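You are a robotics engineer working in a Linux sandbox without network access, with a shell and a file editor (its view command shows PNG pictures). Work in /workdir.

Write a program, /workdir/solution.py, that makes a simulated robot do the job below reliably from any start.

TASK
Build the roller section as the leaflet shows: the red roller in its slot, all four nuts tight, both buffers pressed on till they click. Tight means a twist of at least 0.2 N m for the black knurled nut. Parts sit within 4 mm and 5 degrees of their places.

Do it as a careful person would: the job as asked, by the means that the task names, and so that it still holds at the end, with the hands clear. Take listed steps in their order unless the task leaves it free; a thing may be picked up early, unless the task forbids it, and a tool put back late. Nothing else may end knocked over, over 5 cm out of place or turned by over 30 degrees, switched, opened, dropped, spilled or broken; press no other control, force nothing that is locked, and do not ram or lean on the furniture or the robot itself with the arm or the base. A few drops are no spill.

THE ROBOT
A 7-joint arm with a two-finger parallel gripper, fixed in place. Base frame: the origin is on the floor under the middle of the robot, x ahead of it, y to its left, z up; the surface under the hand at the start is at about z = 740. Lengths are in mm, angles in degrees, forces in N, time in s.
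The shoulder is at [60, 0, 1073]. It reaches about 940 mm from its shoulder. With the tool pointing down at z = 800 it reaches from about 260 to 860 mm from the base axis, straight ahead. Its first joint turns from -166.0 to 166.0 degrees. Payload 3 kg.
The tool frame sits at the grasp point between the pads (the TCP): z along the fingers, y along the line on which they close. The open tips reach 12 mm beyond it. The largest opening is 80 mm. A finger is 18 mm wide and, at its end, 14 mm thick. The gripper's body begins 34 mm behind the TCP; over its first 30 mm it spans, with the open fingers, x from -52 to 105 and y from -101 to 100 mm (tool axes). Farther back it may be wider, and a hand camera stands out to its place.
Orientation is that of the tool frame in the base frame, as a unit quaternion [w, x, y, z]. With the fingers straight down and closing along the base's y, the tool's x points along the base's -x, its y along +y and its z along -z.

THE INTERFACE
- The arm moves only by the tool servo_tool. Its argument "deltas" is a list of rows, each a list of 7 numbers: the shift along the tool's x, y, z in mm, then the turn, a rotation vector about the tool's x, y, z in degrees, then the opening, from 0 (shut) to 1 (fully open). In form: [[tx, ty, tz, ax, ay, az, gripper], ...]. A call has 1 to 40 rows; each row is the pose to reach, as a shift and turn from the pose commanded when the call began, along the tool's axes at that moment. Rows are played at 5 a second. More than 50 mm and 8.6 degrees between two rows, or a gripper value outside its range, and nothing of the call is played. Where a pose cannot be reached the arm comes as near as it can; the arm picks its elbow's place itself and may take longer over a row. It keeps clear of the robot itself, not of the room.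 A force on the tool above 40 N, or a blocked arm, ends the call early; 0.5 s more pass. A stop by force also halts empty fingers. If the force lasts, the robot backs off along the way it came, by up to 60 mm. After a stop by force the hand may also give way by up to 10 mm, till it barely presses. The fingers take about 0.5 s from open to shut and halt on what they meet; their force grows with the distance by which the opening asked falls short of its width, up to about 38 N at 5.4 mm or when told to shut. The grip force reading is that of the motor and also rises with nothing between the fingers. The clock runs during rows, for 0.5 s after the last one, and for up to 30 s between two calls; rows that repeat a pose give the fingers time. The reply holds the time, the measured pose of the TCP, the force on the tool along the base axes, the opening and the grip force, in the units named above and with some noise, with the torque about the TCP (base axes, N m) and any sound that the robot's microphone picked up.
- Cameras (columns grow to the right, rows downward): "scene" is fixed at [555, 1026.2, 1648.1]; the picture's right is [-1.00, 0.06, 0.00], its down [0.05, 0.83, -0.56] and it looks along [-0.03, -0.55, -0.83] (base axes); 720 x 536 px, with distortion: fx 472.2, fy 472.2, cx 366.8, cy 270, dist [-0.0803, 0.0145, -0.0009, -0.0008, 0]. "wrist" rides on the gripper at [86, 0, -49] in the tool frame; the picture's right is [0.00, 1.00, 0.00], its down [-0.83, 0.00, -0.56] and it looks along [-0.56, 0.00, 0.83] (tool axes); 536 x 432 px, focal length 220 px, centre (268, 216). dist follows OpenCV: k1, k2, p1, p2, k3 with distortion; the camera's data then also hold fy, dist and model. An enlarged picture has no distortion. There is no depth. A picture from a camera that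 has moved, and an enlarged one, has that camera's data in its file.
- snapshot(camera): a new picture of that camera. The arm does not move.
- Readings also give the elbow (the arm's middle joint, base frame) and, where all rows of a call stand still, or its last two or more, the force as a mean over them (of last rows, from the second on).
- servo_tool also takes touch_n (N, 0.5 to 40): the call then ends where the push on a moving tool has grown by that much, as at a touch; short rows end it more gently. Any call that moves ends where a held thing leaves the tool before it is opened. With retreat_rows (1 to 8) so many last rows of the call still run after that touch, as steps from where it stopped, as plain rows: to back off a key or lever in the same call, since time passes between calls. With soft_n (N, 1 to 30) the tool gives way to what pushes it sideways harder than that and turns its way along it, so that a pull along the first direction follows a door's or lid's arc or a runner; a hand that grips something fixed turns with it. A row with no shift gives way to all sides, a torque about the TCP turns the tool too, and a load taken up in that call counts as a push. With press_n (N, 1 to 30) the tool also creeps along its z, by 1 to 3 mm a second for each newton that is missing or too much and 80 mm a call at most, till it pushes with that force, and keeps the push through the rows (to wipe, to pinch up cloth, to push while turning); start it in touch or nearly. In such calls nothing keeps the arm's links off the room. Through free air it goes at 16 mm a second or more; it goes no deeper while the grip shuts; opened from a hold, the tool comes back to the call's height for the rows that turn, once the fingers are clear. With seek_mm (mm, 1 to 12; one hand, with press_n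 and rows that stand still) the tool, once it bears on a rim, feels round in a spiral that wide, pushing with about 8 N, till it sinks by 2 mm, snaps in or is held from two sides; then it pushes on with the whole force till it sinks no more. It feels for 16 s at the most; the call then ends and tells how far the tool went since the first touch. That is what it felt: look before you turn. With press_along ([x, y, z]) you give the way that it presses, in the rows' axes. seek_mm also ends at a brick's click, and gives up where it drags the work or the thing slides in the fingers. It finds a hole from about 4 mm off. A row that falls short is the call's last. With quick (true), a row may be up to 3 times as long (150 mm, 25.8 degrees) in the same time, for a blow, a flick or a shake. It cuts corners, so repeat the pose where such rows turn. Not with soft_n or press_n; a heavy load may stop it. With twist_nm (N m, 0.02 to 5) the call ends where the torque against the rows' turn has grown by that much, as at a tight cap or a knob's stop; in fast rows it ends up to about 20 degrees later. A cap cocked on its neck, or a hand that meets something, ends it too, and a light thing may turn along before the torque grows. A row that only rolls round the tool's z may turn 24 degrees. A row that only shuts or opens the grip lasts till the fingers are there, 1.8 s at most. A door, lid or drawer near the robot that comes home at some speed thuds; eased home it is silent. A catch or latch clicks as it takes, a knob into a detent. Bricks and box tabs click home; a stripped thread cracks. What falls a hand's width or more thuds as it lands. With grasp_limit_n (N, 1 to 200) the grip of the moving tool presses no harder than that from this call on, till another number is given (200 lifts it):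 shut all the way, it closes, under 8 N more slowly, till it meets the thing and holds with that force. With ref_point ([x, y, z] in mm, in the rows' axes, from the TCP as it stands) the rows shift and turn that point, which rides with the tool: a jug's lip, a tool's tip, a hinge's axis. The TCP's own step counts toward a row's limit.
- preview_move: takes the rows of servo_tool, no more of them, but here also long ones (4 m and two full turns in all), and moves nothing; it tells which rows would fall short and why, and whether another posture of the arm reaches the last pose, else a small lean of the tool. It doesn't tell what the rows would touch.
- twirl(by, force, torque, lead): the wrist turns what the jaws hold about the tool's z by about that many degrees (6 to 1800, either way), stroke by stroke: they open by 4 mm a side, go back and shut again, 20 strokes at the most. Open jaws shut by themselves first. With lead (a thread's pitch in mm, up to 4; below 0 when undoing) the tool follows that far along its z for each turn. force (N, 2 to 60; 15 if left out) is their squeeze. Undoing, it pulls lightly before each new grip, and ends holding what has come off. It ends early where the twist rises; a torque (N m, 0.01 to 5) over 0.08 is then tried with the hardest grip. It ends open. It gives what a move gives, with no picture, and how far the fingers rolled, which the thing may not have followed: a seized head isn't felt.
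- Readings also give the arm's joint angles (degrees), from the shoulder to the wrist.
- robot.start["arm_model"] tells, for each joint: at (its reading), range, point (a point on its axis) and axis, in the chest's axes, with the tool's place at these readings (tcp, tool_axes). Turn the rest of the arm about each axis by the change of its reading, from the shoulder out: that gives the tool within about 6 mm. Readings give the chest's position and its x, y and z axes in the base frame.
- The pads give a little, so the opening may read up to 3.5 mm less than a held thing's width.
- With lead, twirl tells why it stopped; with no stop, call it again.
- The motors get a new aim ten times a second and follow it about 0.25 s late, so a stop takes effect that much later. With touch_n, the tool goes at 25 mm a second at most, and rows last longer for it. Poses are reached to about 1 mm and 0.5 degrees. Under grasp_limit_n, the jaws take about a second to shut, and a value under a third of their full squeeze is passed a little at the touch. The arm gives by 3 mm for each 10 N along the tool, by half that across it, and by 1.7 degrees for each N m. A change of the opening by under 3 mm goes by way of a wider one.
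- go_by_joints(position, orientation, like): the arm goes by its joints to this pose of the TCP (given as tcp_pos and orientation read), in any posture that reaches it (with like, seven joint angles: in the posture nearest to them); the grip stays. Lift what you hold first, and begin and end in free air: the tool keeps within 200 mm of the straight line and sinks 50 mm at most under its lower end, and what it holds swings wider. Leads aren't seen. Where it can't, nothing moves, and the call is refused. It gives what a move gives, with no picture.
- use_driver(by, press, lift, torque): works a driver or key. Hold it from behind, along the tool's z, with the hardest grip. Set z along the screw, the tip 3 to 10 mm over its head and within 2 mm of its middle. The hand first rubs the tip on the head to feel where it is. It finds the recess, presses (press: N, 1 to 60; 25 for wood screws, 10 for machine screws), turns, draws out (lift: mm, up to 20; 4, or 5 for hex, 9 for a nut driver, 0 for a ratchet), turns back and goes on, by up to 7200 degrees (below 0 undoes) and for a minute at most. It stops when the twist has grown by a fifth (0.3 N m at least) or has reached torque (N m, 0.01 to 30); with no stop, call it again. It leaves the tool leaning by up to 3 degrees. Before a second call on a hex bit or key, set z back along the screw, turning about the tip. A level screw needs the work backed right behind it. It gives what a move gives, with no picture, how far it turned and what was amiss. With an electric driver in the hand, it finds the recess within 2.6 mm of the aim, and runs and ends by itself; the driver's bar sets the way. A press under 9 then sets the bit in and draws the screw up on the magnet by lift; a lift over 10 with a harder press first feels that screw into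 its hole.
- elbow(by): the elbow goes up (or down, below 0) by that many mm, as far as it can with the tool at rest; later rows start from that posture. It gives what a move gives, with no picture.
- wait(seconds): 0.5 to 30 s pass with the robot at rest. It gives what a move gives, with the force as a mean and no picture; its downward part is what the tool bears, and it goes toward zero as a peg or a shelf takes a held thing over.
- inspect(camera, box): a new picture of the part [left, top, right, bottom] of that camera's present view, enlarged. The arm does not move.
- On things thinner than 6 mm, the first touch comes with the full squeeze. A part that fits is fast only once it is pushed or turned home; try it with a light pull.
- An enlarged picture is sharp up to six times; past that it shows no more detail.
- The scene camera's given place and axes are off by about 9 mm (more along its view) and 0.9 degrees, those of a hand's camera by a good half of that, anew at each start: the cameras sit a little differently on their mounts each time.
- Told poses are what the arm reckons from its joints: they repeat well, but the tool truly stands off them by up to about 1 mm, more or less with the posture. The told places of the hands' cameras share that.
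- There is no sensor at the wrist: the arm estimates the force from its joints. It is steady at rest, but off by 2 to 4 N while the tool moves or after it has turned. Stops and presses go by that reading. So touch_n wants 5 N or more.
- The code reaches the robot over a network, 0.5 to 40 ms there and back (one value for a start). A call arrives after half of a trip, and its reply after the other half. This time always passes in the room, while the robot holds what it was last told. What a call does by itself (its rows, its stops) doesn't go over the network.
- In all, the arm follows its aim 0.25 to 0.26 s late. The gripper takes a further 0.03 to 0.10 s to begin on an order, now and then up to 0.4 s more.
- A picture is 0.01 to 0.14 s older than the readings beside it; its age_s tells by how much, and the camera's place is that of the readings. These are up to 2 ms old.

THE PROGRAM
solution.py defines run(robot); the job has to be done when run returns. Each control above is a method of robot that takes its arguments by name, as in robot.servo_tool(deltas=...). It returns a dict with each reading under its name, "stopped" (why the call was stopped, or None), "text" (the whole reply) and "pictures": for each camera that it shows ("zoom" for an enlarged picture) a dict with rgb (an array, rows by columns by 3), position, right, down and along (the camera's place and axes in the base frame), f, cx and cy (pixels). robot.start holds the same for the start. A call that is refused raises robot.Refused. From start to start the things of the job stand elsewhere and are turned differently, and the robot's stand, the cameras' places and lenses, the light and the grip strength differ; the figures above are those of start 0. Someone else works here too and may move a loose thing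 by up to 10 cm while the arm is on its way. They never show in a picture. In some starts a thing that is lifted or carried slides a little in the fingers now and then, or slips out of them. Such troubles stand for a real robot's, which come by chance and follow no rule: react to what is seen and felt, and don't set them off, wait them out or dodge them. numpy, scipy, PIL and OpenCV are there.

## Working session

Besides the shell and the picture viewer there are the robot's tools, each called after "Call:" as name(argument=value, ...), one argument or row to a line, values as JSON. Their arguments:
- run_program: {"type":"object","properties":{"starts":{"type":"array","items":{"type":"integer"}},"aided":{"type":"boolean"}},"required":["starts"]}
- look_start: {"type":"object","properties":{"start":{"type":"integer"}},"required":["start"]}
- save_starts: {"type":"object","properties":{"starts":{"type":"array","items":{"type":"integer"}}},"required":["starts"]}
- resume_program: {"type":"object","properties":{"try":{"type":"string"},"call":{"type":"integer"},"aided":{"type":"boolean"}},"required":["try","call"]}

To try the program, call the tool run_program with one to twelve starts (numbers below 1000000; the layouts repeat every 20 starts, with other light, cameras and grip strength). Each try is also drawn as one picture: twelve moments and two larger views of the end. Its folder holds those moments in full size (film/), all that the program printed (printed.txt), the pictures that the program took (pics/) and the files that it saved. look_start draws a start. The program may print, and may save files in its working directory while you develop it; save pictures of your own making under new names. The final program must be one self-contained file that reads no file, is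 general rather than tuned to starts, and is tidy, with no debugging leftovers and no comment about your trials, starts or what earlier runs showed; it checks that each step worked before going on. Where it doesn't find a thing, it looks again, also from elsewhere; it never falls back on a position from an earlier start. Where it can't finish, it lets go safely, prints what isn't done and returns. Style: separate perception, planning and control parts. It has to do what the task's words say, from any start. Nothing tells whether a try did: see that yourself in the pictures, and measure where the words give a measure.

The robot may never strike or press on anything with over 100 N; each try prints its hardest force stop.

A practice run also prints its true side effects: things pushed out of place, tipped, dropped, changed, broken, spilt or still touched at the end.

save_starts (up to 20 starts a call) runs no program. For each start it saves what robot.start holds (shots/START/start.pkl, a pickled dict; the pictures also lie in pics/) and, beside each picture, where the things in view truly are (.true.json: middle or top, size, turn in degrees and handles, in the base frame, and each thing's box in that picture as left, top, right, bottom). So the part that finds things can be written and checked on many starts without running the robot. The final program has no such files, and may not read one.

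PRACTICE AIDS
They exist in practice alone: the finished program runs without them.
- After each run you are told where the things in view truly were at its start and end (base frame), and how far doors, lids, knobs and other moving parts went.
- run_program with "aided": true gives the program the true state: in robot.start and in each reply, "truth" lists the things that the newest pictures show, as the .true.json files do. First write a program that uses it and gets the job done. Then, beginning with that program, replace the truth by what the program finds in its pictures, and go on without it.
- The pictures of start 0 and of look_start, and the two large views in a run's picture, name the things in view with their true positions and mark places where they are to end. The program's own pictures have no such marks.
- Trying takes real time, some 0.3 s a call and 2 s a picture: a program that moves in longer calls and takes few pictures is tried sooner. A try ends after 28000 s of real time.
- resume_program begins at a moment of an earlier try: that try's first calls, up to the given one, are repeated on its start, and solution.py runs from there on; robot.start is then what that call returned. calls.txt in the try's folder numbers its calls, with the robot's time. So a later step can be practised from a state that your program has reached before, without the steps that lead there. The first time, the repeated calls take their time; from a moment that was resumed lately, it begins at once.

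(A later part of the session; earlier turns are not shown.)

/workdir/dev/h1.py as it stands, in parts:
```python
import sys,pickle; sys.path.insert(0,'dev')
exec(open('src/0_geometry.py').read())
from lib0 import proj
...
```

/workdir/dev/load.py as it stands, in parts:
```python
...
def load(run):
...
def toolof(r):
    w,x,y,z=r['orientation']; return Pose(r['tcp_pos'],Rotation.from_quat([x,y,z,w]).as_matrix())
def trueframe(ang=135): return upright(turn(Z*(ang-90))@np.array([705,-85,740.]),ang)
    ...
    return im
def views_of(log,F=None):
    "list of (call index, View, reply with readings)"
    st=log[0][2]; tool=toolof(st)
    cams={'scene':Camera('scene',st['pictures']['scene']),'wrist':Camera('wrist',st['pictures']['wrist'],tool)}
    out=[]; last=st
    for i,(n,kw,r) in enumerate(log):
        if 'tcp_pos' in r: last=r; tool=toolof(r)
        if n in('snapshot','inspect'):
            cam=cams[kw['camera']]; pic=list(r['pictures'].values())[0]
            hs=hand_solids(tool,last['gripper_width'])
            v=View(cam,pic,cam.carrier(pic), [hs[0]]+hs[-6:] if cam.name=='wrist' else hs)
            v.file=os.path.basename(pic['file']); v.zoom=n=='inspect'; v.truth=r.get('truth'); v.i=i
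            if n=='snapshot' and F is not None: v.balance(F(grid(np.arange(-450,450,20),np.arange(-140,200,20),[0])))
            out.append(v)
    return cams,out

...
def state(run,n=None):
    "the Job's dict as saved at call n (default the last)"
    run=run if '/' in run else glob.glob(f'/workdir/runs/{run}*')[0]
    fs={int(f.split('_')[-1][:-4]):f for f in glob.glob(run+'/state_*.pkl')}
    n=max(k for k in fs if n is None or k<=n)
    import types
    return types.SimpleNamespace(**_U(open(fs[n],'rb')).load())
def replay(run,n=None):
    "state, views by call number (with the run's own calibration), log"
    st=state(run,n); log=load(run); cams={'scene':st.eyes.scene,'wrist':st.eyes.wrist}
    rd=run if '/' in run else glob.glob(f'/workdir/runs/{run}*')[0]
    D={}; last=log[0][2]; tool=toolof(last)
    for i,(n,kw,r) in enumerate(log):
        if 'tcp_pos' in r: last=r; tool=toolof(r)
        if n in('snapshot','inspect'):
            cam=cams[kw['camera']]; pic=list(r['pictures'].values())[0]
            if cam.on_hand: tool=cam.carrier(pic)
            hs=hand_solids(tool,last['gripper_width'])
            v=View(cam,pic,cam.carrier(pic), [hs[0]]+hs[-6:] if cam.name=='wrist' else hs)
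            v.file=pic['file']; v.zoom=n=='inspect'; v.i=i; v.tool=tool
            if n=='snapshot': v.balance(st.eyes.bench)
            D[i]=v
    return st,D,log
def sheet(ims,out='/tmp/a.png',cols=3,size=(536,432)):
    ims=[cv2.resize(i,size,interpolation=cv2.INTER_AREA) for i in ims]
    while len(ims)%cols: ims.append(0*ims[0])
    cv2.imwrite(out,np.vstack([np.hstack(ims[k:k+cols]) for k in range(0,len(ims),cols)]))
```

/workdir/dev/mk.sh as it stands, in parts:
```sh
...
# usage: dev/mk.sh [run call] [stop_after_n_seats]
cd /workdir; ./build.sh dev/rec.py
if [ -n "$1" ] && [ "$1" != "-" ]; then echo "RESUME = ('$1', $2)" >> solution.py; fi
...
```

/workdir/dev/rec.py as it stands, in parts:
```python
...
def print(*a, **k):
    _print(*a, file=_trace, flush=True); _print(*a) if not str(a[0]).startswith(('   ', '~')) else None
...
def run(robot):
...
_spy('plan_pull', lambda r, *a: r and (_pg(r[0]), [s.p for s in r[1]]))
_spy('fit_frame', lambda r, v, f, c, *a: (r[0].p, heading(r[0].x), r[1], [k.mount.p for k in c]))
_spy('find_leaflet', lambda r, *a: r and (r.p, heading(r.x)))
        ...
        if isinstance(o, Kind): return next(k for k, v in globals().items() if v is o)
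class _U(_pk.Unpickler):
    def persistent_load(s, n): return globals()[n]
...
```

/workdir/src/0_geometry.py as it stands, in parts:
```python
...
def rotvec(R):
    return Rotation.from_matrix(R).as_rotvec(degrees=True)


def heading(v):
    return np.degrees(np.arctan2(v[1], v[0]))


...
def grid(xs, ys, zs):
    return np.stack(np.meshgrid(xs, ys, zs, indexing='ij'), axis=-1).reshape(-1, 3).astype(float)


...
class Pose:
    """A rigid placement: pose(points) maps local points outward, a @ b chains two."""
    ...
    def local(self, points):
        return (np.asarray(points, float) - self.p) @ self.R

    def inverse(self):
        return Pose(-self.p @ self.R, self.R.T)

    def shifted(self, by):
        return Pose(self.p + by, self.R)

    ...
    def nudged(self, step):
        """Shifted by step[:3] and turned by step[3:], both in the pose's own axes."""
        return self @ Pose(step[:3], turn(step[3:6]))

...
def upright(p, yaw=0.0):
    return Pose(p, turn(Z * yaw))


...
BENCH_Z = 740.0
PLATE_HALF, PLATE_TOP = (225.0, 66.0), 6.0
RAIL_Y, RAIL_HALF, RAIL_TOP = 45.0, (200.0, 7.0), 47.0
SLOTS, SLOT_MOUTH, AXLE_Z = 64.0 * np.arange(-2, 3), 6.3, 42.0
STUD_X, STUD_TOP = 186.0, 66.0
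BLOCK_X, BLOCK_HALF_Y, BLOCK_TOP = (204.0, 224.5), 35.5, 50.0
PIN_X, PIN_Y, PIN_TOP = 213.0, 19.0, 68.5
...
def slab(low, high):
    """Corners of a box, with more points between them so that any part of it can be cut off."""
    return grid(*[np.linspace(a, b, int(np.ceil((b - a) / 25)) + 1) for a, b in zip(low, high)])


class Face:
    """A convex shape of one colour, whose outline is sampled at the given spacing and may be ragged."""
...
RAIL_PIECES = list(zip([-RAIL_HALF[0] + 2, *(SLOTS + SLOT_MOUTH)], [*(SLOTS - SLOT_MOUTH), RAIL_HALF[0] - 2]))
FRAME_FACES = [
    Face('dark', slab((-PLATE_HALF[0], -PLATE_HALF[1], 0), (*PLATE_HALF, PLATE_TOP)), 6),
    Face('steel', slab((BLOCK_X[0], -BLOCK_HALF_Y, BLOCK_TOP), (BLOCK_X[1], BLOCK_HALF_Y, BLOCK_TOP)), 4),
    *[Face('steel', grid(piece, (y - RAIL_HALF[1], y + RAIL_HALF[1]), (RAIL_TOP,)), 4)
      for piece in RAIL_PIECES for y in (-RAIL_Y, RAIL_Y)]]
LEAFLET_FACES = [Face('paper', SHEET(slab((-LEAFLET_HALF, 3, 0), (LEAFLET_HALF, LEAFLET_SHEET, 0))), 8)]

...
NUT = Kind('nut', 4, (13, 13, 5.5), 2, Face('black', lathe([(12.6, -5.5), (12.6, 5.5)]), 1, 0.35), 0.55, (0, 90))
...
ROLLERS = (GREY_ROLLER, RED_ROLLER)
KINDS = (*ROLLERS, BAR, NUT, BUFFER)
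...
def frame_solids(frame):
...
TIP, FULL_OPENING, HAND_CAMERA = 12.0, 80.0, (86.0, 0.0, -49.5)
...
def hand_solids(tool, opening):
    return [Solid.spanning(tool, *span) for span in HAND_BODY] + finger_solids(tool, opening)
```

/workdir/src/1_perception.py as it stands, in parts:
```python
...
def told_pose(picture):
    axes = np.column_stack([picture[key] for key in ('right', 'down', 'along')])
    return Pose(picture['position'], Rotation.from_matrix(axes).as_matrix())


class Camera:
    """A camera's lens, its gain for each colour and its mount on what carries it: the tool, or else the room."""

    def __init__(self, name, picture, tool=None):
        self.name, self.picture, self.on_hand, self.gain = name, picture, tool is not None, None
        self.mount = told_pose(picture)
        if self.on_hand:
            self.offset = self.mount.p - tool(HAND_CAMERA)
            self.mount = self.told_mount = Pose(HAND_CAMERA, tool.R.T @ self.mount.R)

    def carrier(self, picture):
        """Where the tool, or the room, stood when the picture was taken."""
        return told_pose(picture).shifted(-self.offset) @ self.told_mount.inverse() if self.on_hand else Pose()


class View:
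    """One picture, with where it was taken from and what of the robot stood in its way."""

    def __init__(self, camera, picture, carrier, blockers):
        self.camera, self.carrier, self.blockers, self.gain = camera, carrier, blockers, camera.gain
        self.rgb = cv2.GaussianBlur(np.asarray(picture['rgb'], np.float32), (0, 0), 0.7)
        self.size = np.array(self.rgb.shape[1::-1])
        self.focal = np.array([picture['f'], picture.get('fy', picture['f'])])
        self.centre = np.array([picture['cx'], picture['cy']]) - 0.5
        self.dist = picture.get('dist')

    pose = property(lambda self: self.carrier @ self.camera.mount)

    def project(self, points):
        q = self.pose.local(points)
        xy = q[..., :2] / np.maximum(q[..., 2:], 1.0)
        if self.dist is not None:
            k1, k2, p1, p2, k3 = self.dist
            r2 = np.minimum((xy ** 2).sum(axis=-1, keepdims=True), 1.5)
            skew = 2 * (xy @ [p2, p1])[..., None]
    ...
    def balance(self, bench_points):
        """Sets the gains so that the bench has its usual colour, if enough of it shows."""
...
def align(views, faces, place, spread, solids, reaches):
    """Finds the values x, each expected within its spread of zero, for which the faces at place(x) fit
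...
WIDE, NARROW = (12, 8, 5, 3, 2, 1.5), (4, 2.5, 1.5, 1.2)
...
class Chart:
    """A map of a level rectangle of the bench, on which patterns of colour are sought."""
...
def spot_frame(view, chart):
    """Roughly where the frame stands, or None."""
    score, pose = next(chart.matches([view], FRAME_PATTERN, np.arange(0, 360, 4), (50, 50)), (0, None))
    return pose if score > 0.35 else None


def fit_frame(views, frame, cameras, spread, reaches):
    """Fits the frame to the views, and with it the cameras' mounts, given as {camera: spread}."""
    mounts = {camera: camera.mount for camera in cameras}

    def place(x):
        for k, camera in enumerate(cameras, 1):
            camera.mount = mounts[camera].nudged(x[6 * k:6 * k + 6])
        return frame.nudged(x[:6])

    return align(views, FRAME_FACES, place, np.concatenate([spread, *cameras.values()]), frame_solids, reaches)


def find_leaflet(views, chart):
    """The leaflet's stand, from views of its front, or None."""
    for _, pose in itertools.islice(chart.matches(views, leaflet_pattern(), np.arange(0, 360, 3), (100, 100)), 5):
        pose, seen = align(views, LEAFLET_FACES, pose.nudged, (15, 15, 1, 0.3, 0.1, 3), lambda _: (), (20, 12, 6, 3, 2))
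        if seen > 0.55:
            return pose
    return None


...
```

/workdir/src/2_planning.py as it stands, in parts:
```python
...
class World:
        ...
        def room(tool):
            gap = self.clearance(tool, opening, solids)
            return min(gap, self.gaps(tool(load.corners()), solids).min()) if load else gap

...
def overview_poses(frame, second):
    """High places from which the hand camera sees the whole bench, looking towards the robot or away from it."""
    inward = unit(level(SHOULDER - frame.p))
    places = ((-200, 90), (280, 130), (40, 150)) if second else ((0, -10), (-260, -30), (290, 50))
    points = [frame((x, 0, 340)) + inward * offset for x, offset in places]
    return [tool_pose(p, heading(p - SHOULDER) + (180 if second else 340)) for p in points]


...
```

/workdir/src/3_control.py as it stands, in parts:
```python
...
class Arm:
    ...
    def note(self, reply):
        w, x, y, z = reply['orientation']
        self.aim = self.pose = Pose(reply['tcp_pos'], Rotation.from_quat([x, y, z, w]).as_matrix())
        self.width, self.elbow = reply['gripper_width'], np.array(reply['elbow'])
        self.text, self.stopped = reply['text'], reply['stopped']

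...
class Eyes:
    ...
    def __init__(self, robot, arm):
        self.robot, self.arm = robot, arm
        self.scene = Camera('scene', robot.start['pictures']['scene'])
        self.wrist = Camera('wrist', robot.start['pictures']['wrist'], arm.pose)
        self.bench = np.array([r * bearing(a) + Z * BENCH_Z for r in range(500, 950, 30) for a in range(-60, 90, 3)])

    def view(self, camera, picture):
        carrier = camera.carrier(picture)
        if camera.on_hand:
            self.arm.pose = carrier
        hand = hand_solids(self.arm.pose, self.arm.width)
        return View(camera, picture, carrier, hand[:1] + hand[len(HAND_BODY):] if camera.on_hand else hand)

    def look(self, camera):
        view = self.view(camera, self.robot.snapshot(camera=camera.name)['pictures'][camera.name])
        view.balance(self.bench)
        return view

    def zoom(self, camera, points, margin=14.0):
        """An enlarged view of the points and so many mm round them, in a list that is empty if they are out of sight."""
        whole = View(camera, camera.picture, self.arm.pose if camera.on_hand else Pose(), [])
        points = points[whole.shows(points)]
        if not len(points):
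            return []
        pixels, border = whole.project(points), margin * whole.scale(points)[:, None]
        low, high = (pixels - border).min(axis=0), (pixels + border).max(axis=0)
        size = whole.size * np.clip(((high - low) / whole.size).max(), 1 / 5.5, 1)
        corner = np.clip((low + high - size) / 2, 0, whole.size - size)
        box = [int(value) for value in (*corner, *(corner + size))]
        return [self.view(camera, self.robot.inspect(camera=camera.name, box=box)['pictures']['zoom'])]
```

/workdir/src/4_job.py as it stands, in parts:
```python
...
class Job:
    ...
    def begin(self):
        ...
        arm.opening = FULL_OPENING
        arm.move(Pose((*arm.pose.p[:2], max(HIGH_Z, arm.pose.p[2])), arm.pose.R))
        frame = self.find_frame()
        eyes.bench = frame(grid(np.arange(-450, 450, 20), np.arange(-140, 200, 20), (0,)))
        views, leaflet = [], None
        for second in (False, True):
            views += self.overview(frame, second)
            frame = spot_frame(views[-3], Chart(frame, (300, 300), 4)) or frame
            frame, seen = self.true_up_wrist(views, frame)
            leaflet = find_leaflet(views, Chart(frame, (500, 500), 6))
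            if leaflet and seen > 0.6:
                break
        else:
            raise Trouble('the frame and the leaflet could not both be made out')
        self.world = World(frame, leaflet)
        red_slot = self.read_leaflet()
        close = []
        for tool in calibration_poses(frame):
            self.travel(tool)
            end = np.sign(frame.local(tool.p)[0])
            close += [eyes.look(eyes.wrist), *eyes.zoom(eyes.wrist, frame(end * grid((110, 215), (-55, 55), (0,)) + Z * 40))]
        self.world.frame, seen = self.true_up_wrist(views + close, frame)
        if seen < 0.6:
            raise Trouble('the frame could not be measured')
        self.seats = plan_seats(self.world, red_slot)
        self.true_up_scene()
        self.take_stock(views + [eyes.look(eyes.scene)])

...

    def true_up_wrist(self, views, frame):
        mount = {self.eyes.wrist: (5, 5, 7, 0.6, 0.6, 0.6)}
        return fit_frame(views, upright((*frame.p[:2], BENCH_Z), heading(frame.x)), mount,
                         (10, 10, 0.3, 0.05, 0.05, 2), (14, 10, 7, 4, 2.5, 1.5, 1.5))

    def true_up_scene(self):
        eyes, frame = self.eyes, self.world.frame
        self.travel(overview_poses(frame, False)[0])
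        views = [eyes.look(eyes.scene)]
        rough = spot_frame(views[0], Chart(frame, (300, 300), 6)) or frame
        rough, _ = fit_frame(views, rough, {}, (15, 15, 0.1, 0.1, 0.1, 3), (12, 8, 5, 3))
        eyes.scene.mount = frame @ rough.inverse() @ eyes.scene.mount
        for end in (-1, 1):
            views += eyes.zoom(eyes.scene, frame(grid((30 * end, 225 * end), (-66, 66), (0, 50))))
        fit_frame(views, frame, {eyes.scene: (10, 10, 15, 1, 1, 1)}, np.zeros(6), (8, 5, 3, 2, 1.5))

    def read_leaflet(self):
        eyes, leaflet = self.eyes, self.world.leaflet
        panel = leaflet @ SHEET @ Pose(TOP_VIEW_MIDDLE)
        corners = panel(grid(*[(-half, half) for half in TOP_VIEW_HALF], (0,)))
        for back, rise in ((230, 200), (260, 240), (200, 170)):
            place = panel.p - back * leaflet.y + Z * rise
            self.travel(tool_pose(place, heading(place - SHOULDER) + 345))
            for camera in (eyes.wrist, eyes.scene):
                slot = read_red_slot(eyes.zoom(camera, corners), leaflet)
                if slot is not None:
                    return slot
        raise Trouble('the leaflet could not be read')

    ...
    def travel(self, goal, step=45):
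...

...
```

View /tmp/a.png

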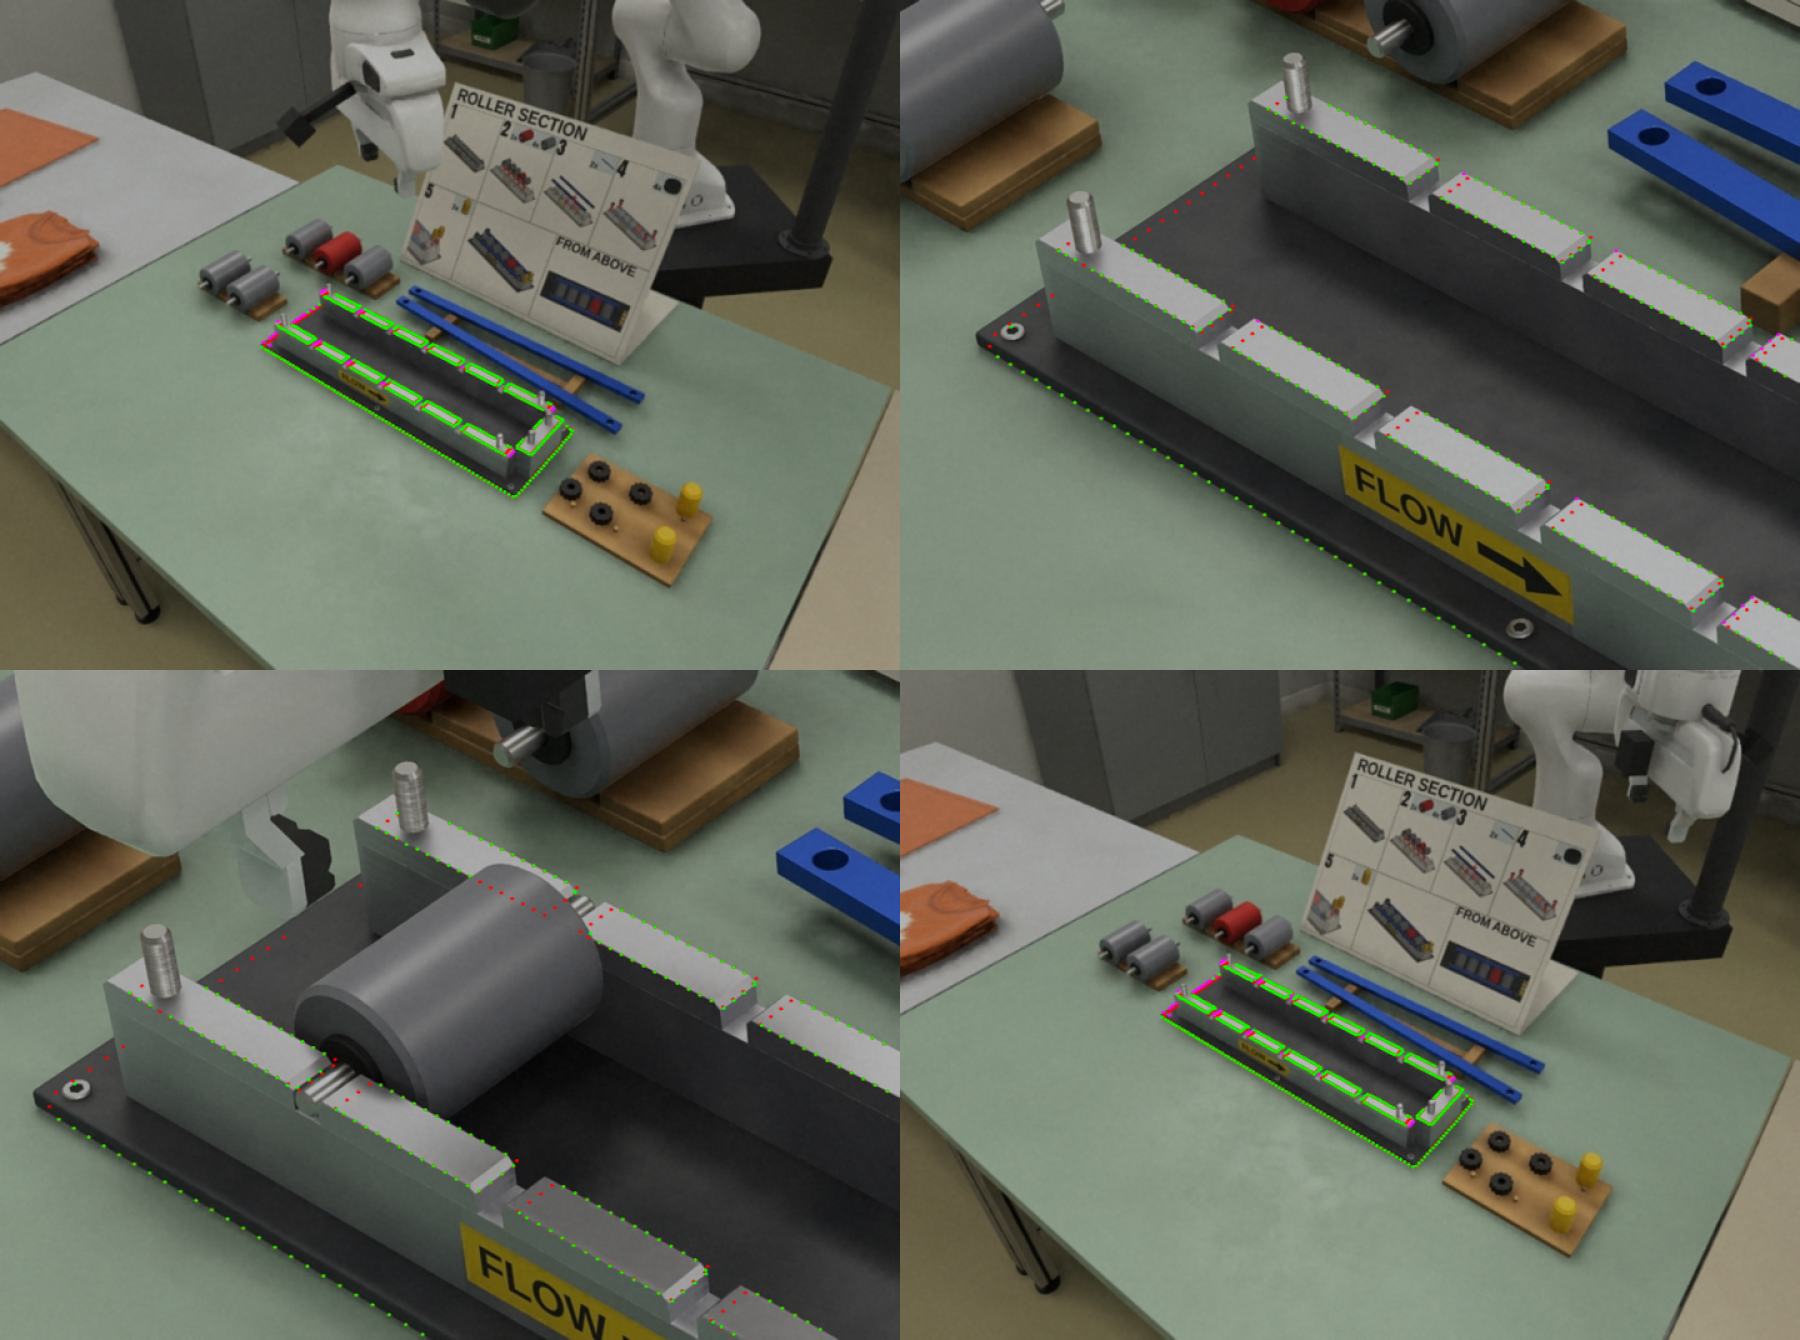

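```bash
cd /workdir; cat > dev/ed.py <<'E'
def edit(f,*pairs):
    f='/workdir/'+f
    s=open(f).read()
    for a,b in pairs:
        assert s.count(a)==1,(f,a,s.count(a))
        s=s.replace(a,b)
    open(f,'w').write(s)
def between(f,a,b,new):
    f='/workdir/'+f
    s=open(f).read()
    assert s.count(a)==1,(a,s.count(a))
    i=s.index(a); j=s.index(b,i) if b else len(s)
    open(f,'w').write(s[:i]+new+s[j:])
E
cd dev; python3 - <<'E'
from ed import *
between('src/1_perception.py','class Camera:','class View:','''class Camera:
    """A camera's gain for each colour, and the correction that takes its told pose to its true one."""

    def __init__(self, name, picture):
        self.name, self.picture, self.on_hand = name, picture, name == 'wrist'
        self.gain, self.correction = None, Pose()
        self.samples, self.mount, self.offset = [], Pose(HAND_CAMERA), np.zeros(3)

    def learn_mount(self, picture, tool):
        """The hand camera's told pose is the tool's with a mount on it, plus an offset that is fixed in the room."""
        self.samples.append((tool, told_pose(picture)))
        rows = [np.hstack([tool.R, np.eye(3)]) for tool, _ in self.samples] + [0.1 * np.eye(3, 6)]
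        misfits = [told.p - tool(HAND_CAMERA) for tool, told in self.samples] + [np.zeros(3)]
        shift, self.offset = np.linalg.lstsq(np.vstack(rows), np.concatenate(misfits))[0].reshape(2, 3)
        axes = Rotation.from_matrix([tool.R.T @ told.R for tool, told in self.samples]).mean().as_matrix()
        self.mount = Pose(HAND_CAMERA + shift, axes)

    def tool_at(self, picture):
        return told_pose(picture).shifted(-self.offset) @ self.mount.inverse()


''')
edit('src/1_perception.py',
("""    def __init__(self, camera, picture, carrier, blockers):
        self.camera, self.carrier, self.blockers, self.gain = camera, carrier, blockers, camera.gain
""","""    def __init__(self, camera, picture, told, blockers):
        self.camera, self.told, self.blockers, self.gain = camera, told, blockers, camera.gain
"""),
("self.carrier @ self.camera.mount)","self.told.shifted(-self.camera.offset) @ self.camera.correction)"),
)
between('src/1_perception.py','def fit_frame','def find_leaflet','''def fit_frame(views, faces, frame, spread, camera_spread, reaches):
    """Fits the frame to one camera's views, and with it that camera's correction."""
    camera, correction = views[0].camera, views[0].camera.correction

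    def place(x):
        camera.correction = correction.nudged(x[6:])
        return frame.nudged(x[:6])

    return align(views, faces, place, np.concatenate([spread, camera_spread]), frame_solids, reaches)


''')
edit('src/0_geometry.py',
("""FRAME_FACES = [
    Face('dark', slab((-PLATE_HALF[0], -PLATE_HALF[1], 0), (*PLATE_HALF, PLATE_TOP)), 6),
    Face('steel', slab((BLOCK_X[0], -BLOCK_HALF_Y, BLOCK_TOP), (BLOCK_X[1], BLOCK_HALF_Y, BLOCK_TOP)), 4),
    *[Face('steel', grid(piece, (y - RAIL_HALF[1], y + RAIL_HALF[1]), (RAIL_TOP,)), 4)
      for piece in RAIL_PIECES for y in (-RAIL_Y, RAIL_Y)]]
""","""

def frame_faces(rail_pieces):
    return [Face('dark', slab((-PLATE_HALF[0], -PLATE_HALF[1], 0), (*PLATE_HALF, PLATE_TOP)), 6),
            Face('steel', slab((BLOCK_X[0], -BLOCK_HALF_Y, BLOCK_TOP), (BLOCK_X[1], BLOCK_HALF_Y, BLOCK_TOP)), 4),
            *[Face('steel', slab((start, y - RAIL_HALF[1], RAIL_TOP), (end, y + RAIL_HALF[1], RAIL_TOP)), 4)
              for start, end in rail_pieces for y in (-RAIL_Y, RAIL_Y)]]


# From afar a slot's two sides are easily mixed up, so the plain frame leaves the slots out.
PLAIN_FRAME, SLOTTED_FRAME = frame_faces([(RAIL_PIECES[0][0], RAIL_PIECES[-1][1])]), frame_faces(RAIL_PIECES)
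"""))
edit('src/3_control.py',
("self.aim = self.pose = Pose(reply","self.aim = self.pose = self.reading = Pose(reply"),
("""        self.wrist = Camera('wrist', robot.start['pictures']['wrist'], arm.pose)
""","""        self.wrist = Camera('wrist', robot.start['pictures']['wrist'])
        self.wrist.learn_mount(self.wrist.picture, arm.reading)
"""),
("""        carrier = camera.carrier(picture)
        if camera.on_hand:
            self.arm.pose = carrier
        hand = hand_solids(self.arm.pose, self.arm.width)
        return View(camera, picture, carrier, hand""","""        if camera.on_hand:
            camera.learn_mount(picture, self.arm.reading)
            self.arm.pose = camera.tool_at(picture)
        hand = hand_solids(self.arm.pose, self.arm.width)
        return View(camera, picture, told_pose(picture), hand"""),
("""        whole = View(camera, camera.picture, self.arm.pose if camera.on_hand else Pose(), [])
""","""        told = (self.arm.pose @ camera.mount).shifted(camera.offset) if camera.on_hand else told_pose(camera.picture)
        whole = View(camera, camera.picture, told, [])
"""))
between('src/4_job.py','    def true_up_wrist','    def read_leaflet','''    def true_up_scene(self):
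        eyes, frame = self.eyes, self.world.frame
        self.travel(overview_poses(frame, False)[0])
        views = [eyes.look(eyes.scene)]
        aim_scene(views[0], frame)
        for end in (-1, 1):
            views += eyes.zoom(eyes.scene, frame(grid((30 * end, 225 * end), (-66, 66), (0, 50))))
        true_up_scene(views, frame)

''')
edit('src/4_job.py',("frame, seen = self.true_up_wrist(views, frame)","frame, seen = true_up_wrist(views, frame)"),("self.true_up_wrist(views + close","true_up_wrist(views + close"))
edit('src/1_perception.py',("def find_leaflet",'''def true_up_wrist(views, frame):
    """Fits the frame and the hand camera to each other. Returns the frame's pose and how well it is borne out."""
    frame = upright((*frame.p[:2], BENCH_Z), heading(frame.x))
    for faces, reaches in ((PLAIN_FRAME, (14, 10, 7, 4, 2.5)), (SLOTTED_FRAME, (2.5, 1.5, 1.5))):
        frame, seen = fit_frame(views, faces, frame, (10, 10, 0.1, 0.05, 0.05, 2), (5, 5, 7, 0.6, 0.6, 0.6), reaches)
    return frame, seen


def aim_scene(view, frame):
    """Corrects the scene camera roughly, so that it sees the frame where the frame is."""
    apparent = spot_frame(view, Chart(frame, (300, 300), 6)) or frame
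    apparent, _ = fit_frame([view], PLAIN_FRAME, apparent, (15, 15, 0.1, 0.1, 0.1, 3), np.zeros(6), (12, 8, 5))
    view.camera.correction = view.told.inverse() @ frame @ apparent.inverse() @ view.pose


def true_up_scene(views, frame):
    for faces, reaches in ((PLAIN_FRAME[:2], (12, 10, 8, 5)), (PLAIN_FRAME, (5, 3, 2, 1.5))):
        fit_frame(views, faces, frame, np.zeros(6), (10, 10, 20, 1, 1, 1), reaches)


def find_leaflet'''))
edit('dev/rec.py',("lambda r, v, f, c, *a: (r[0].p, heading(r[0].x), r[1], [k.mount.p for k in c])","lambda r, v, *a: (r[0].p, heading(r[0].x), r[1], v[0].camera.correction.p, rotvec(v[0].camera.correction.R))"))
between('dev/load.py','def views_of','class _U','''def all_views(log,cams=None,bench=None):
    learn=cams is None
    if learn:
        cams={k:Camera(k,log[0][2]['pictures'][k]) for k in('scene','wrist')}; cams['wrist'].learn_mount(cams['wrist'].picture,toolof(log[0][2]))
    D={}; last=log[0][2]; tool=toolof(last)
    for i,(n,kw,r) in enumerate(log):
        if 'tcp_pos' in r: last=r; tool=toolof(r)
        if n in('snapshot','inspect'):
            cam=cams[kw['camera']]; pic=list(r['pictures'].values())[0]
            if cam.on_hand:
                if learn: cam.learn_mount(pic,toolof(last))
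                tool=cam.tool_at(pic)
            hs=hand_solids(tool,last['gripper_width'])
            v=View(cam,pic,told_pose(pic), [hs[0]]+hs[-6:] if cam.name=='wrist' else hs)
            v.file=pic['file']; v.zoom=n=='inspect'; v.i=i; v.tool=tool; v.width=last['gripper_width']
            if n=='snapshot': v.balance(bench)
            D[i]=v
    return cams,D
''')
between('dev/load.py','def replay','def sheet','''def replay(run,n=None):
    "state, views by call number (with the run's own calibration), log"
    st=state(run,n); log=load(run)
    _,D=all_views(log,{'scene':st.eyes.scene,'wrist':st.eyes.wrist},st.eyes.bench)
    return st,D,log
''')
E
cat > cal.py <<'E'
"re-runs the calibration on logged pictures, and compares single-camera fits of seated parts with their seats"
from load import *
import sys,re
def go(run):
    log=load(run); ang=90 if int(run.split('start')[1])%20 in(1,7,14) else 135
    F=trueframe(ang); bench=F(grid(np.arange(-450,450,20),np.arange(-140,200,20),[0]))
    cams,D=all_views(log,None,bench)
    first=min(int(f.split('_')[-1][:-4]) for f in glob.glob(run+'/state_*.pkl'))
    W=[v for k,v in D.items() if k<=first and v.camera.on_hand]; S=[v for k,v in D.items() if k<=first and not v.camera.on_hand][-4:-1]
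    over=W[:3]; close=W[-8:]
    fr=spot_frame(over[0],Chart(F,(300,300),4)); fr,s0=true_up_wrist(over,fr); fr,s1=true_up_wrist(over+close,fr)
    aim_scene(S[0],fr); true_up_scene(S,fr)
    out=f"{run[-12:]} frame {F.local(fr.p)} {heading(fr.x)-ang:.2f} seen {s1:.2f} corr {cams['wrist'].correction.p} {rotvec(cams['wrist'].correction.R)} sc {cams['scene'].correction.p}\n"
    # the checks: pictures just before each '~ locate'
    L=open(run+'/trace.txt').read().split('\n'); sol=frame_solids(fr); res={'wrist':[],'scene':[]}
    for j,l in enumerate(L):
        m=re.match(r'~ locate (grey roller|red roller|nut|buffer) \(',l)
        if not m: continue
        kind=next(k for k in KINDS if k.name==m.group(1))
        c=int(re.findall(r'#(\d+)',next(x for x in L[j::-1] if x.startswith('   #')))[0])
        V=[]
        while c+1 in D: c+=1; V.append(D[c])
        q=fr.local(V[0].tool.p)
        if kind in ROLLERS: p=(SLOTS[abs(SLOTS-q[0]).argmin()],0,AXLE_Z)
        elif kind is NUT:
            if q[2]>127 and False: continue
            p=(np.sign(q[0])*STUD_X,np.sign(q[1])*RAIL_Y,60.2)
            if 'tighten' in ' '.join(L[j-4:j]): continue
        else: p=(PIN_X,np.sign(q[1])*PIN_Y,70)
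        P=fr@Pose(p)
        for v in V:
            spread=np.array([3,3,0.01,0.3,0.3,0.3])
            f,seen=align([v],kind.faces,P.nudged,spread,lambda _:sol,WIDE)
            if seen>0.7: res[v.camera.name].append(f"{kind.name[0]}{P.local(f.p)[0]:+.1f},{P.local(f.p)[1]:+.1f}")
    return out+'   W '+' '.join(res['wrist'])+'\n   S '+' '.join(res['scene'])
if __name__=='__main__':
    from multiprocessing import Pool
    with Pool(2) as p:
        for o in p.imap(go,sys.argv[1:]): print(o)
E
time python3 cal.py ../runs/019* ../runs/017*
```

```text
/019_start22 frame [ 0.48 -0.34 -0.  ] -0.03 seen 0.92 corr [-0.83 -0.53  3.4 ] [-0.32  0.23 -0.07] sc [ -4.78 -14.22   7.48]
   W g+0.3,-0.4 g+1.0,+0.8 g+1.1,+0.6
   S g-2.2,+0.2 g-1.6,+1.5 g-1.5,+1.2
/019_start23 frame [-0.21 -0.3   0.  ] -0.01 seen 0.93 corr [-1.82  0.95  2.23] [-0.02  0.09 -0.52] sc [ -1.96 -11.97  -0.3 ]
   W g+0.1,+0.0 g+0.2,-0.0 g+0.8,+0.3 r+1.2,+0.5 g+0.3,+0.4 n-0.3,+0.3 n+0.0,+0.3 n-0.3,+0.2 n-0.1,+0.5 b+0.7,-0.0 b+0.5,-0.5
   S g-1.2,+0.2 g-1.2,+0.1 g-0.4,+0.4 r-0.2,+0.8 g-0.5,-1.0 n-0.8,+0.6 n-0.0,+0.5 n-0.6,+0.1 b-0.4,+0.4 b-0.3,+0.4
/019_start25 frame [ 0.48 -0.05 -0.  ] -0.01 seen 0.93 corr [-1.15  1.4  -0.7 ] [-0.13  0.12 -0.05] sc [-1.55 -0.91 -2.51]
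   W g+0.9,+0.3 g+0.8,+0.3 g+0.8,-0.0 r+0.6,-0.1 g+0.2,-0.2 n+0.3,+0.6 n+0.4,+0.2 n+0.3,+0.1 n-0.5,+0.4 b+0.6,+0.1 b+0.3,-0.5
   S r-1.2,+0.2 g-0.9,+0.1 n-1.7,-0.1 n-0.9,-0.1 n-0.3,+0.3 n+0.1,+0.9 b-0.9,+0.7 b-0.5,+0.9
/019_start27 frame [-0.4  0.1 -0. ] -0.03 seen 0.95 corr [4.72 8.24 0.69] [-0.12 -0.72 -0.16] sc [ -5.54 -17.95  -7.14]
   W 
   S 
/019_start36 frame [ 0.17 -0.02  0.  ] 0.00 seen 0.94 corr [ 0.65  1.95 -5.88] [-0.37 -0.15 -0.2 ] sc [ -8.45 -17.73 -13.46]
   W g+0.4,-0.3 g+1.0,-0.6 g+0.2,+0.4 r+0.9,+0.3 g+0.8,-0.1 n+0.5,-0.0 n+0.3,+0.1 n+0.5,+0.1 n+0.4,+0.1 b+0.7,-0.1 b+0.3,-0.8
   S g-2.4,+0.0 g-1.5,+0.0 g-2.1,+0.9 r-1.3,+0.7 g-0.8,+0.4 n-2.7,+0.8 n-1.6,-0.1 n-1.1,+0.3 n+0.2,+1.0 b-1.3,+1.3 b-0.8,+1.4
/019_start38 frame [ 0.48 -0.71 -0.  ] -0.01 seen 0.91 corr [-4.58  2.8   7.69] [-0.22 -0.05  0.48] sc [-5.22 10.31  8.56]
   W g+0.8,-0.5 g+0.9,-0.4 g+0.7,-0.7 r+0.4,-0.5 g+0.9,-0.4 n-0.5,+0.1 n+0.6,+0.4 n-0.1,-0.1 n-0.3,+0.5 b+0.7,+0.7 b+0.6,-0.1
   S g-0.6,-0.4 g-0.7,-0.4 g-0.6,-0.8 r-1.0,-0.7 g-0.3,-0.3 n-1.3,+0.1 n-0.3,+0.3 n-0.4,-0.0 b-0.4,+0.5 b-0.4,+0.8
s/017_start0 frame [-0.53  0.02  0.  ] -0.02 seen 0.92 corr [-2.12 -1.92 11.85] [-0.1   0.26 -0.  ] sc [ -0.95 -12.43   1.68]
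   W g+1.0,-0.5 g+1.2,-0.7 g+0.2,-0.0 r+1.2,-0.2 g+0.4,-0.3 n+0.3,+0.3 n+0.4,+0.1 n+0.1,+0.4 n+0.4,+0.3 b+0.6,-0.4 b+0.7,-0.2
   S g-0.9,-0.4 g-0.9,-0.7 g-1.3,+0.2 r-0.4,+0.1 g-0.8,+0.1 n-1.5,+1.0 n-1.0,+0.1 n-0.7,+1.1 n+0.1,+0.6 b-0.5,+0.7 b-0.3,+0.8
/017_start13 frame [-0.02  0.   -0.  ] -0.04 seen 0.93 corr [-1.7   4.21 -6.62] [ 0.38  0.2  -0.19] sc [ 10.02 -14.08  -0.13]
   W g+0.8,-0.4 g+0.6,-0.0 g+0.6,+0.1 r+1.1,+0.1 g+0.6,-0.2
   S g+0.5,+0.3 g+0.8,+0.7 g+0.7,+0.2 r+2.5,+1.7
/017_start15 frame [ 0.44 -0.18 -0.  ] -0.03 seen 0.95 corr [-1.78 -0.51  6.04] [ 0.06 -0.02 -0.14] sc [ 1.69 -7.93 -8.93]
   W g+0.3,-0.4 g+0.0,-0.4 g+0.6,+0.4 r-0.2,-0.1 g+0.4,+0.2 n+0.2,-0.2 n+0.1,-0.0
   S g+0.2,+0.1 g+1.4,+1.2 g+1.5,+1.0 n+1.2,+0.2 n+1.8,+0.4
/017_start19 frame [ 1.48 -0.55 -0.  ] 0.09 seen 0.91 corr [ 4.82 -3.79 -3.79] [0.15 0.26 0.02] sc [ -4.73 -16.41   1.5 ]
   W g+0.8,-0.5 g+0.9,+0.5 g+0.9,-0.1 r+0.9,+0.1 g+0.4,-0.2 n+0.4,-0.1 n+0.7,+0.1 n+0.3,+0.6
   S g+0.1,-0.2 g+1.7,+2.0 n+0.2,-0.3 n+1.0,+0.4 n-1.0,+1.0
real	0m25.902s
user	0m45.040s
sys	0m3.250s
```

```bash
cd /workdir/dev; python3 - <<'E'
from ed import *
edit('dev/cal.py',("aim_scene(S[0],fr); true_up_scene(S,fr)","""aim_scene(S[0],fr); true_up_scene(S,fr)
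    VAR=os.environ.get('VAR')
    if VAR=='a': fit_frame(S,SLOTTED_FRAME,fr,np.zeros(6),(10,10,20,1,1,1),(3,2,1.5,1.5))
    if VAR=='b': fit_frame(S,SLOTTED_FRAME[1:],fr,np.zeros(6),(5,5,10,.5,.5,.5),(3,2,1.5,1.5))"""))
E
VAR=a python3 cal.py ../runs/019* ../runs/017* | grep "  S"; VAR=b python3 cal.py ../runs/019* ../runs/017* | grep "  S"
```

```text
   S g-1.6,+0.2 g-1.0,+1.5 g-0.9,+1.2
   S g-0.8,+0.2 g-0.8,+0.1 g-0.0,+0.3 r+0.1,+0.7 g-0.2,+0.5 n-0.4,+0.6 n+0.3,+0.4 n-0.4,+0.0 b-0.0,+0.4 b-0.1,+0.4
   S r-0.8,+0.2 g-0.6,+0.1 n-1.1,-0.1 n-0.4,-0.2 n-0.0,+0.3 n+0.2,+0.8 b-0.6,+0.7 b-0.3,+0.8
   S 
   S g-1.8,-0.0 g-1.0,+0.0 g-1.6,+0.9 r-0.9,+0.7 g-0.4,+0.3 n-2.1,+0.8 n-1.3,-0.1 n-0.4,+0.3 n+0.6,+1.0 b-1.0,+1.3 b-0.4,+1.4
   S g-0.3,-0.4 g-0.4,-0.4 g-0.3,-0.8 r-0.7,-0.7 g-0.1,-0.3 n-1.0,-0.0 n-0.1,+0.3 n-0.3,+0.0 b-0.1,+0.4 b-0.3,+0.8
   S g-0.3,-0.4 g-0.3,-0.7 g-0.7,+0.1 r+0.1,+0.0 g-0.3,-0.0 n-0.8,+0.9 n-0.4,+0.1 n-0.3,+0.9 n+0.3,+0.3 b-0.0,+0.6 b+0.0,+0.7
   S g+0.0,+0.2 g+0.3,+0.7 g+0.1,+0.2 r+2.1,+1.6
   S g-0.1,+0.0 g+1.2,+1.1 g+1.2,+0.9 n+0.8,+0.2 n+1.6,+0.3
   S g+0.2,-0.2 g+1.8,+2.0 n+0.2,-0.3 n+0.9,+0.3 n-0.9,+1.0
   S g-0.3,+0.1 g+0.3,+1.5 g+0.4,+1.2
   S g-0.4,+0.2 g-0.6,+0.1 g+0.1,+0.4 r+0.1,+0.7 g-0.3,+0.5 n+0.1,+0.6 n+0.6,+0.4 n-0.6,-0.0 b-0.3,+0.3 b-0.3,+0.4
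   S r-0.9,+0.2 g-0.9,+0.0 n-0.1,-0.0 n-0.7,-0.2 n+0.4,+0.2 n-0.4,+0.7 b-1.1,+0.5 b-0.9,+0.6
   S 
   S g-0.4,+0.0 g+0.2,+0.0 g-0.7,+0.9 r-0.3,+0.7 g-0.2,+0.3 n+0.3,+0.6 n-0.3,+0.0 n+0.7,+0.1 n+0.2,+0.7 b-0.9,+0.9 b-0.7,+1.0
   S g+0.1,-0.4 g-0.2,-0.4 g-0.2,-0.8 r-0.8,-0.7 g-0.3,-0.3 n-0.3,-0.0 n+0.2,+0.2 n-0.8,-0.0 b-0.4,+0.3 b-0.6,+0.7
   S g+0.1,-0.4 g-0.1,-0.7 g-0.6,+0.1 r+0.1,+0.0 g-0.5,-0.0 n-0.1,+0.9 n-0.6,+0.1 n+0.2,+0.8 n+0.1,+0.3 b-0.2,+0.5 b-0.2,+0.7
   S g+0.1,+0.2 g+0.3,+0.7 g+0.1,+0.2 r+2.0,+1.6
   S g-0.1,+0.0 g+1.1,+1.1 g+1.0,+0.9 n+0.5,+0.8 n+0.9,+0.3
   S g+0.5,-0.2 g+2.0,+1.9 n+0.5,-0.3 n+0.5,+0.3 n-0.3,+0.9
```

```bash
cd /workdir; cat > dev/grips.sh <<'E'
#!/bin/bash
for d in "$@"; do echo "== $d"; grep -E "== place|^~ measure_grip|seek_mm|^[a-z]+ [0-9]:" $d/trace.txt | sed -e "s/np.float64//g; s/array//g; s/'part'.*//; s/  */ /g; s/~ measure_grip//; s/real.*//; s/[(),]//g; s/.*seek_mm.*/SEEK/" | awk '/== place/{printf "\n%s %s:", $4,$5; n=0; next}{ if(n<1 || $0 !~ /^ \[/) printf "%s |",$0; n++}' | grep -E "$PAT"; done | cut -c1-150
E
chmod +x dev/grips.sh; PAT="nut|buffer|bar" dev/grips.sh runs/019_start{23,25,36,38}; grep -A22 "fetch buffer 2" runs/019_start38/trace.txt | grep "^~\|^b" | cut -c1-150 | head -30
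```

```text
== runs/019_start23
bar 1: [31.06 -0.11 9.96] [-0.9  0.66 0.06]  |
bar 2: [31.37 0.11 10.47] [-0.  0.24 -0.22]  |
nut 1: [-1.09 0.04 12.81] [-0.05 -0.72 0. ]  |
nut 2: [-0.66 -0.04 12.92] [ 0.36 -7.85 0.03]  |
nut 3: [ 0.15 0.01 12.36] [ 0.3  -0.92 -0. ]  |SEEK |
nut 4: [-0.4  -0.08 13.28] [-0.13 -0.33 -0. ]  |
buffer 1: [-1.26 -0.01 15.86] [ 0.4  -10.13 0.03]  |
buffer 2: [-1.7  0.08 16.9 ] [-0.19 0.64 0. ]  |
== runs/019_start25
bar 1: [30.66 0.02 9.95] [-0.35 0.04 0.09]  |
bar 2: [29.91 0.08 9.02] [-0.14 -0.16 0.07]  |
nut 1: [ 0.18 0.29 12.64] [0.26 0.05 0. ]  |
nut 2: [-0.17 -0.07 11.62] [-0.63 -0.65 -0. ]  |
nut 3: [-0.2  0.45 12.67] [0.4  0.33 0. ]  |
nut 4: [-0.89 0.29 13.19] [ 1.01 -8.43 0.09]  |
buffer 1: [-0.57 0.18 16.31] [ 0.19 1.45 -0. ]  |
buffer 2: [-0.71 0.4  15.51] [-0.23 -0.48 -0. ]  |
== runs/019_start36
bar 1: [32.15 -0.03 10.42] [-1.25 0.02 0.02]  |
bar 2: [32.41 0.08 9.77] [ 0.95 0.1  -0.13]  |
nut 1: [ 0.31 0.41 11.92] [0.47 0.44 0. ]  |SEEK |
nut 2: [-1.04 -0.14 13.39] [ 0.77 -0.56 0. ]  |
nut 3: [ 0.31 0.01 12.46] [ 0.74 0.14 -0. ]  |
nut 4: [-0.05 0.64 13.29] [ 0.28 -0.09 0. ]  |
buffer 1: [-0.26 0.08 16.25] [ 0.27 -0.16 0. ]  |
buffer 2: [ 0.02 0.1  15.43] [0.25 0.95 0. ]  |
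== runs/019_start38
bar 1: [31.72 0.37 11.42] [-0.14 0.7  -0.31]  |
bar 2: [32.  0.38 11.59] [ 0.2  0.41 -0.27]  |
nut 1: [ 0.32 0.37 10.74] [ 0.08 -0.32 0. ]  |SEEK |
nut 2: [-0.28 0.52 12.2 ] [ 0.04 -0.02 0. ]  |
nut 3: [ 0.29 0.26 12.39] [ 0.54 -7.68 0.05]  |
nut 4: [ 0.23 0.32 11.62] [-0.37 -0.76 0. ]  |SEEK |
buffer 1: [-0.71 0.82 16.52] [-2.31 0.29 0. ]  |SEEK |buffer 2: the hand has no room to take the buffer |
buffer 2: [ 0.23 0.13 23.54] [ 0.13 1.43 -0. ]  |
~ == fetch buffer 2 real 858
~ plan_pick tool [259.26 692.88 783.37] yaw/lean (np.float64(314.9916845881087), array([ 0.,  0., -0.])) open 40.0 w 24 (0.1s)
~ measure buffer [259.77 692.31 765.9 ] x[-0.71  0.71  0.  ] z[-0.  0. -1.] seen 0.97 (0.1s)
~ plan_pick None (0.0s)
buffer 2: the hand has no room to take the buffer
~ == recover  real 861
~ state 623
~ == fetch buffer 2 real 862
~ == survey  real 862
~ find_leaflet (array([420.77, 270.61, 741.38]), np.float64(135.13825498795774)) (1.8s)
~ find_parts  (0.0s)
~ find_parts  (0.0s)
~ find_parts  (0.0s)
~ find_parts  (0.0s)
~ find_parts 
~     buffer [260.43 694.29 767.64] x[-0.71  0.71  0.01] z[-0.03 -0.04  1.  ] seen 0.94 (1.5s)
~ plan_pick tool [260.43 694.29 783.64] yaw/lean (np.float64(224.99216311058103), array([-0.,  0.,  0.])) open 40.0 w 24 (0.1s)
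~ measure buffer [259.75 692.23 768.89] x[-0.71  0.71  0.  ] z[ 0. -0.  1.] seen 0.98 (0.2s)
~ plan_pick tool [259.75 692.23 784.89] yaw/lean (np.float64(314.99216311058103), array([ 0.,  0., -0.])) open 40.0 w 24 (0.1s)
~ last look [-0.08 -0.02 -0.  ]
```

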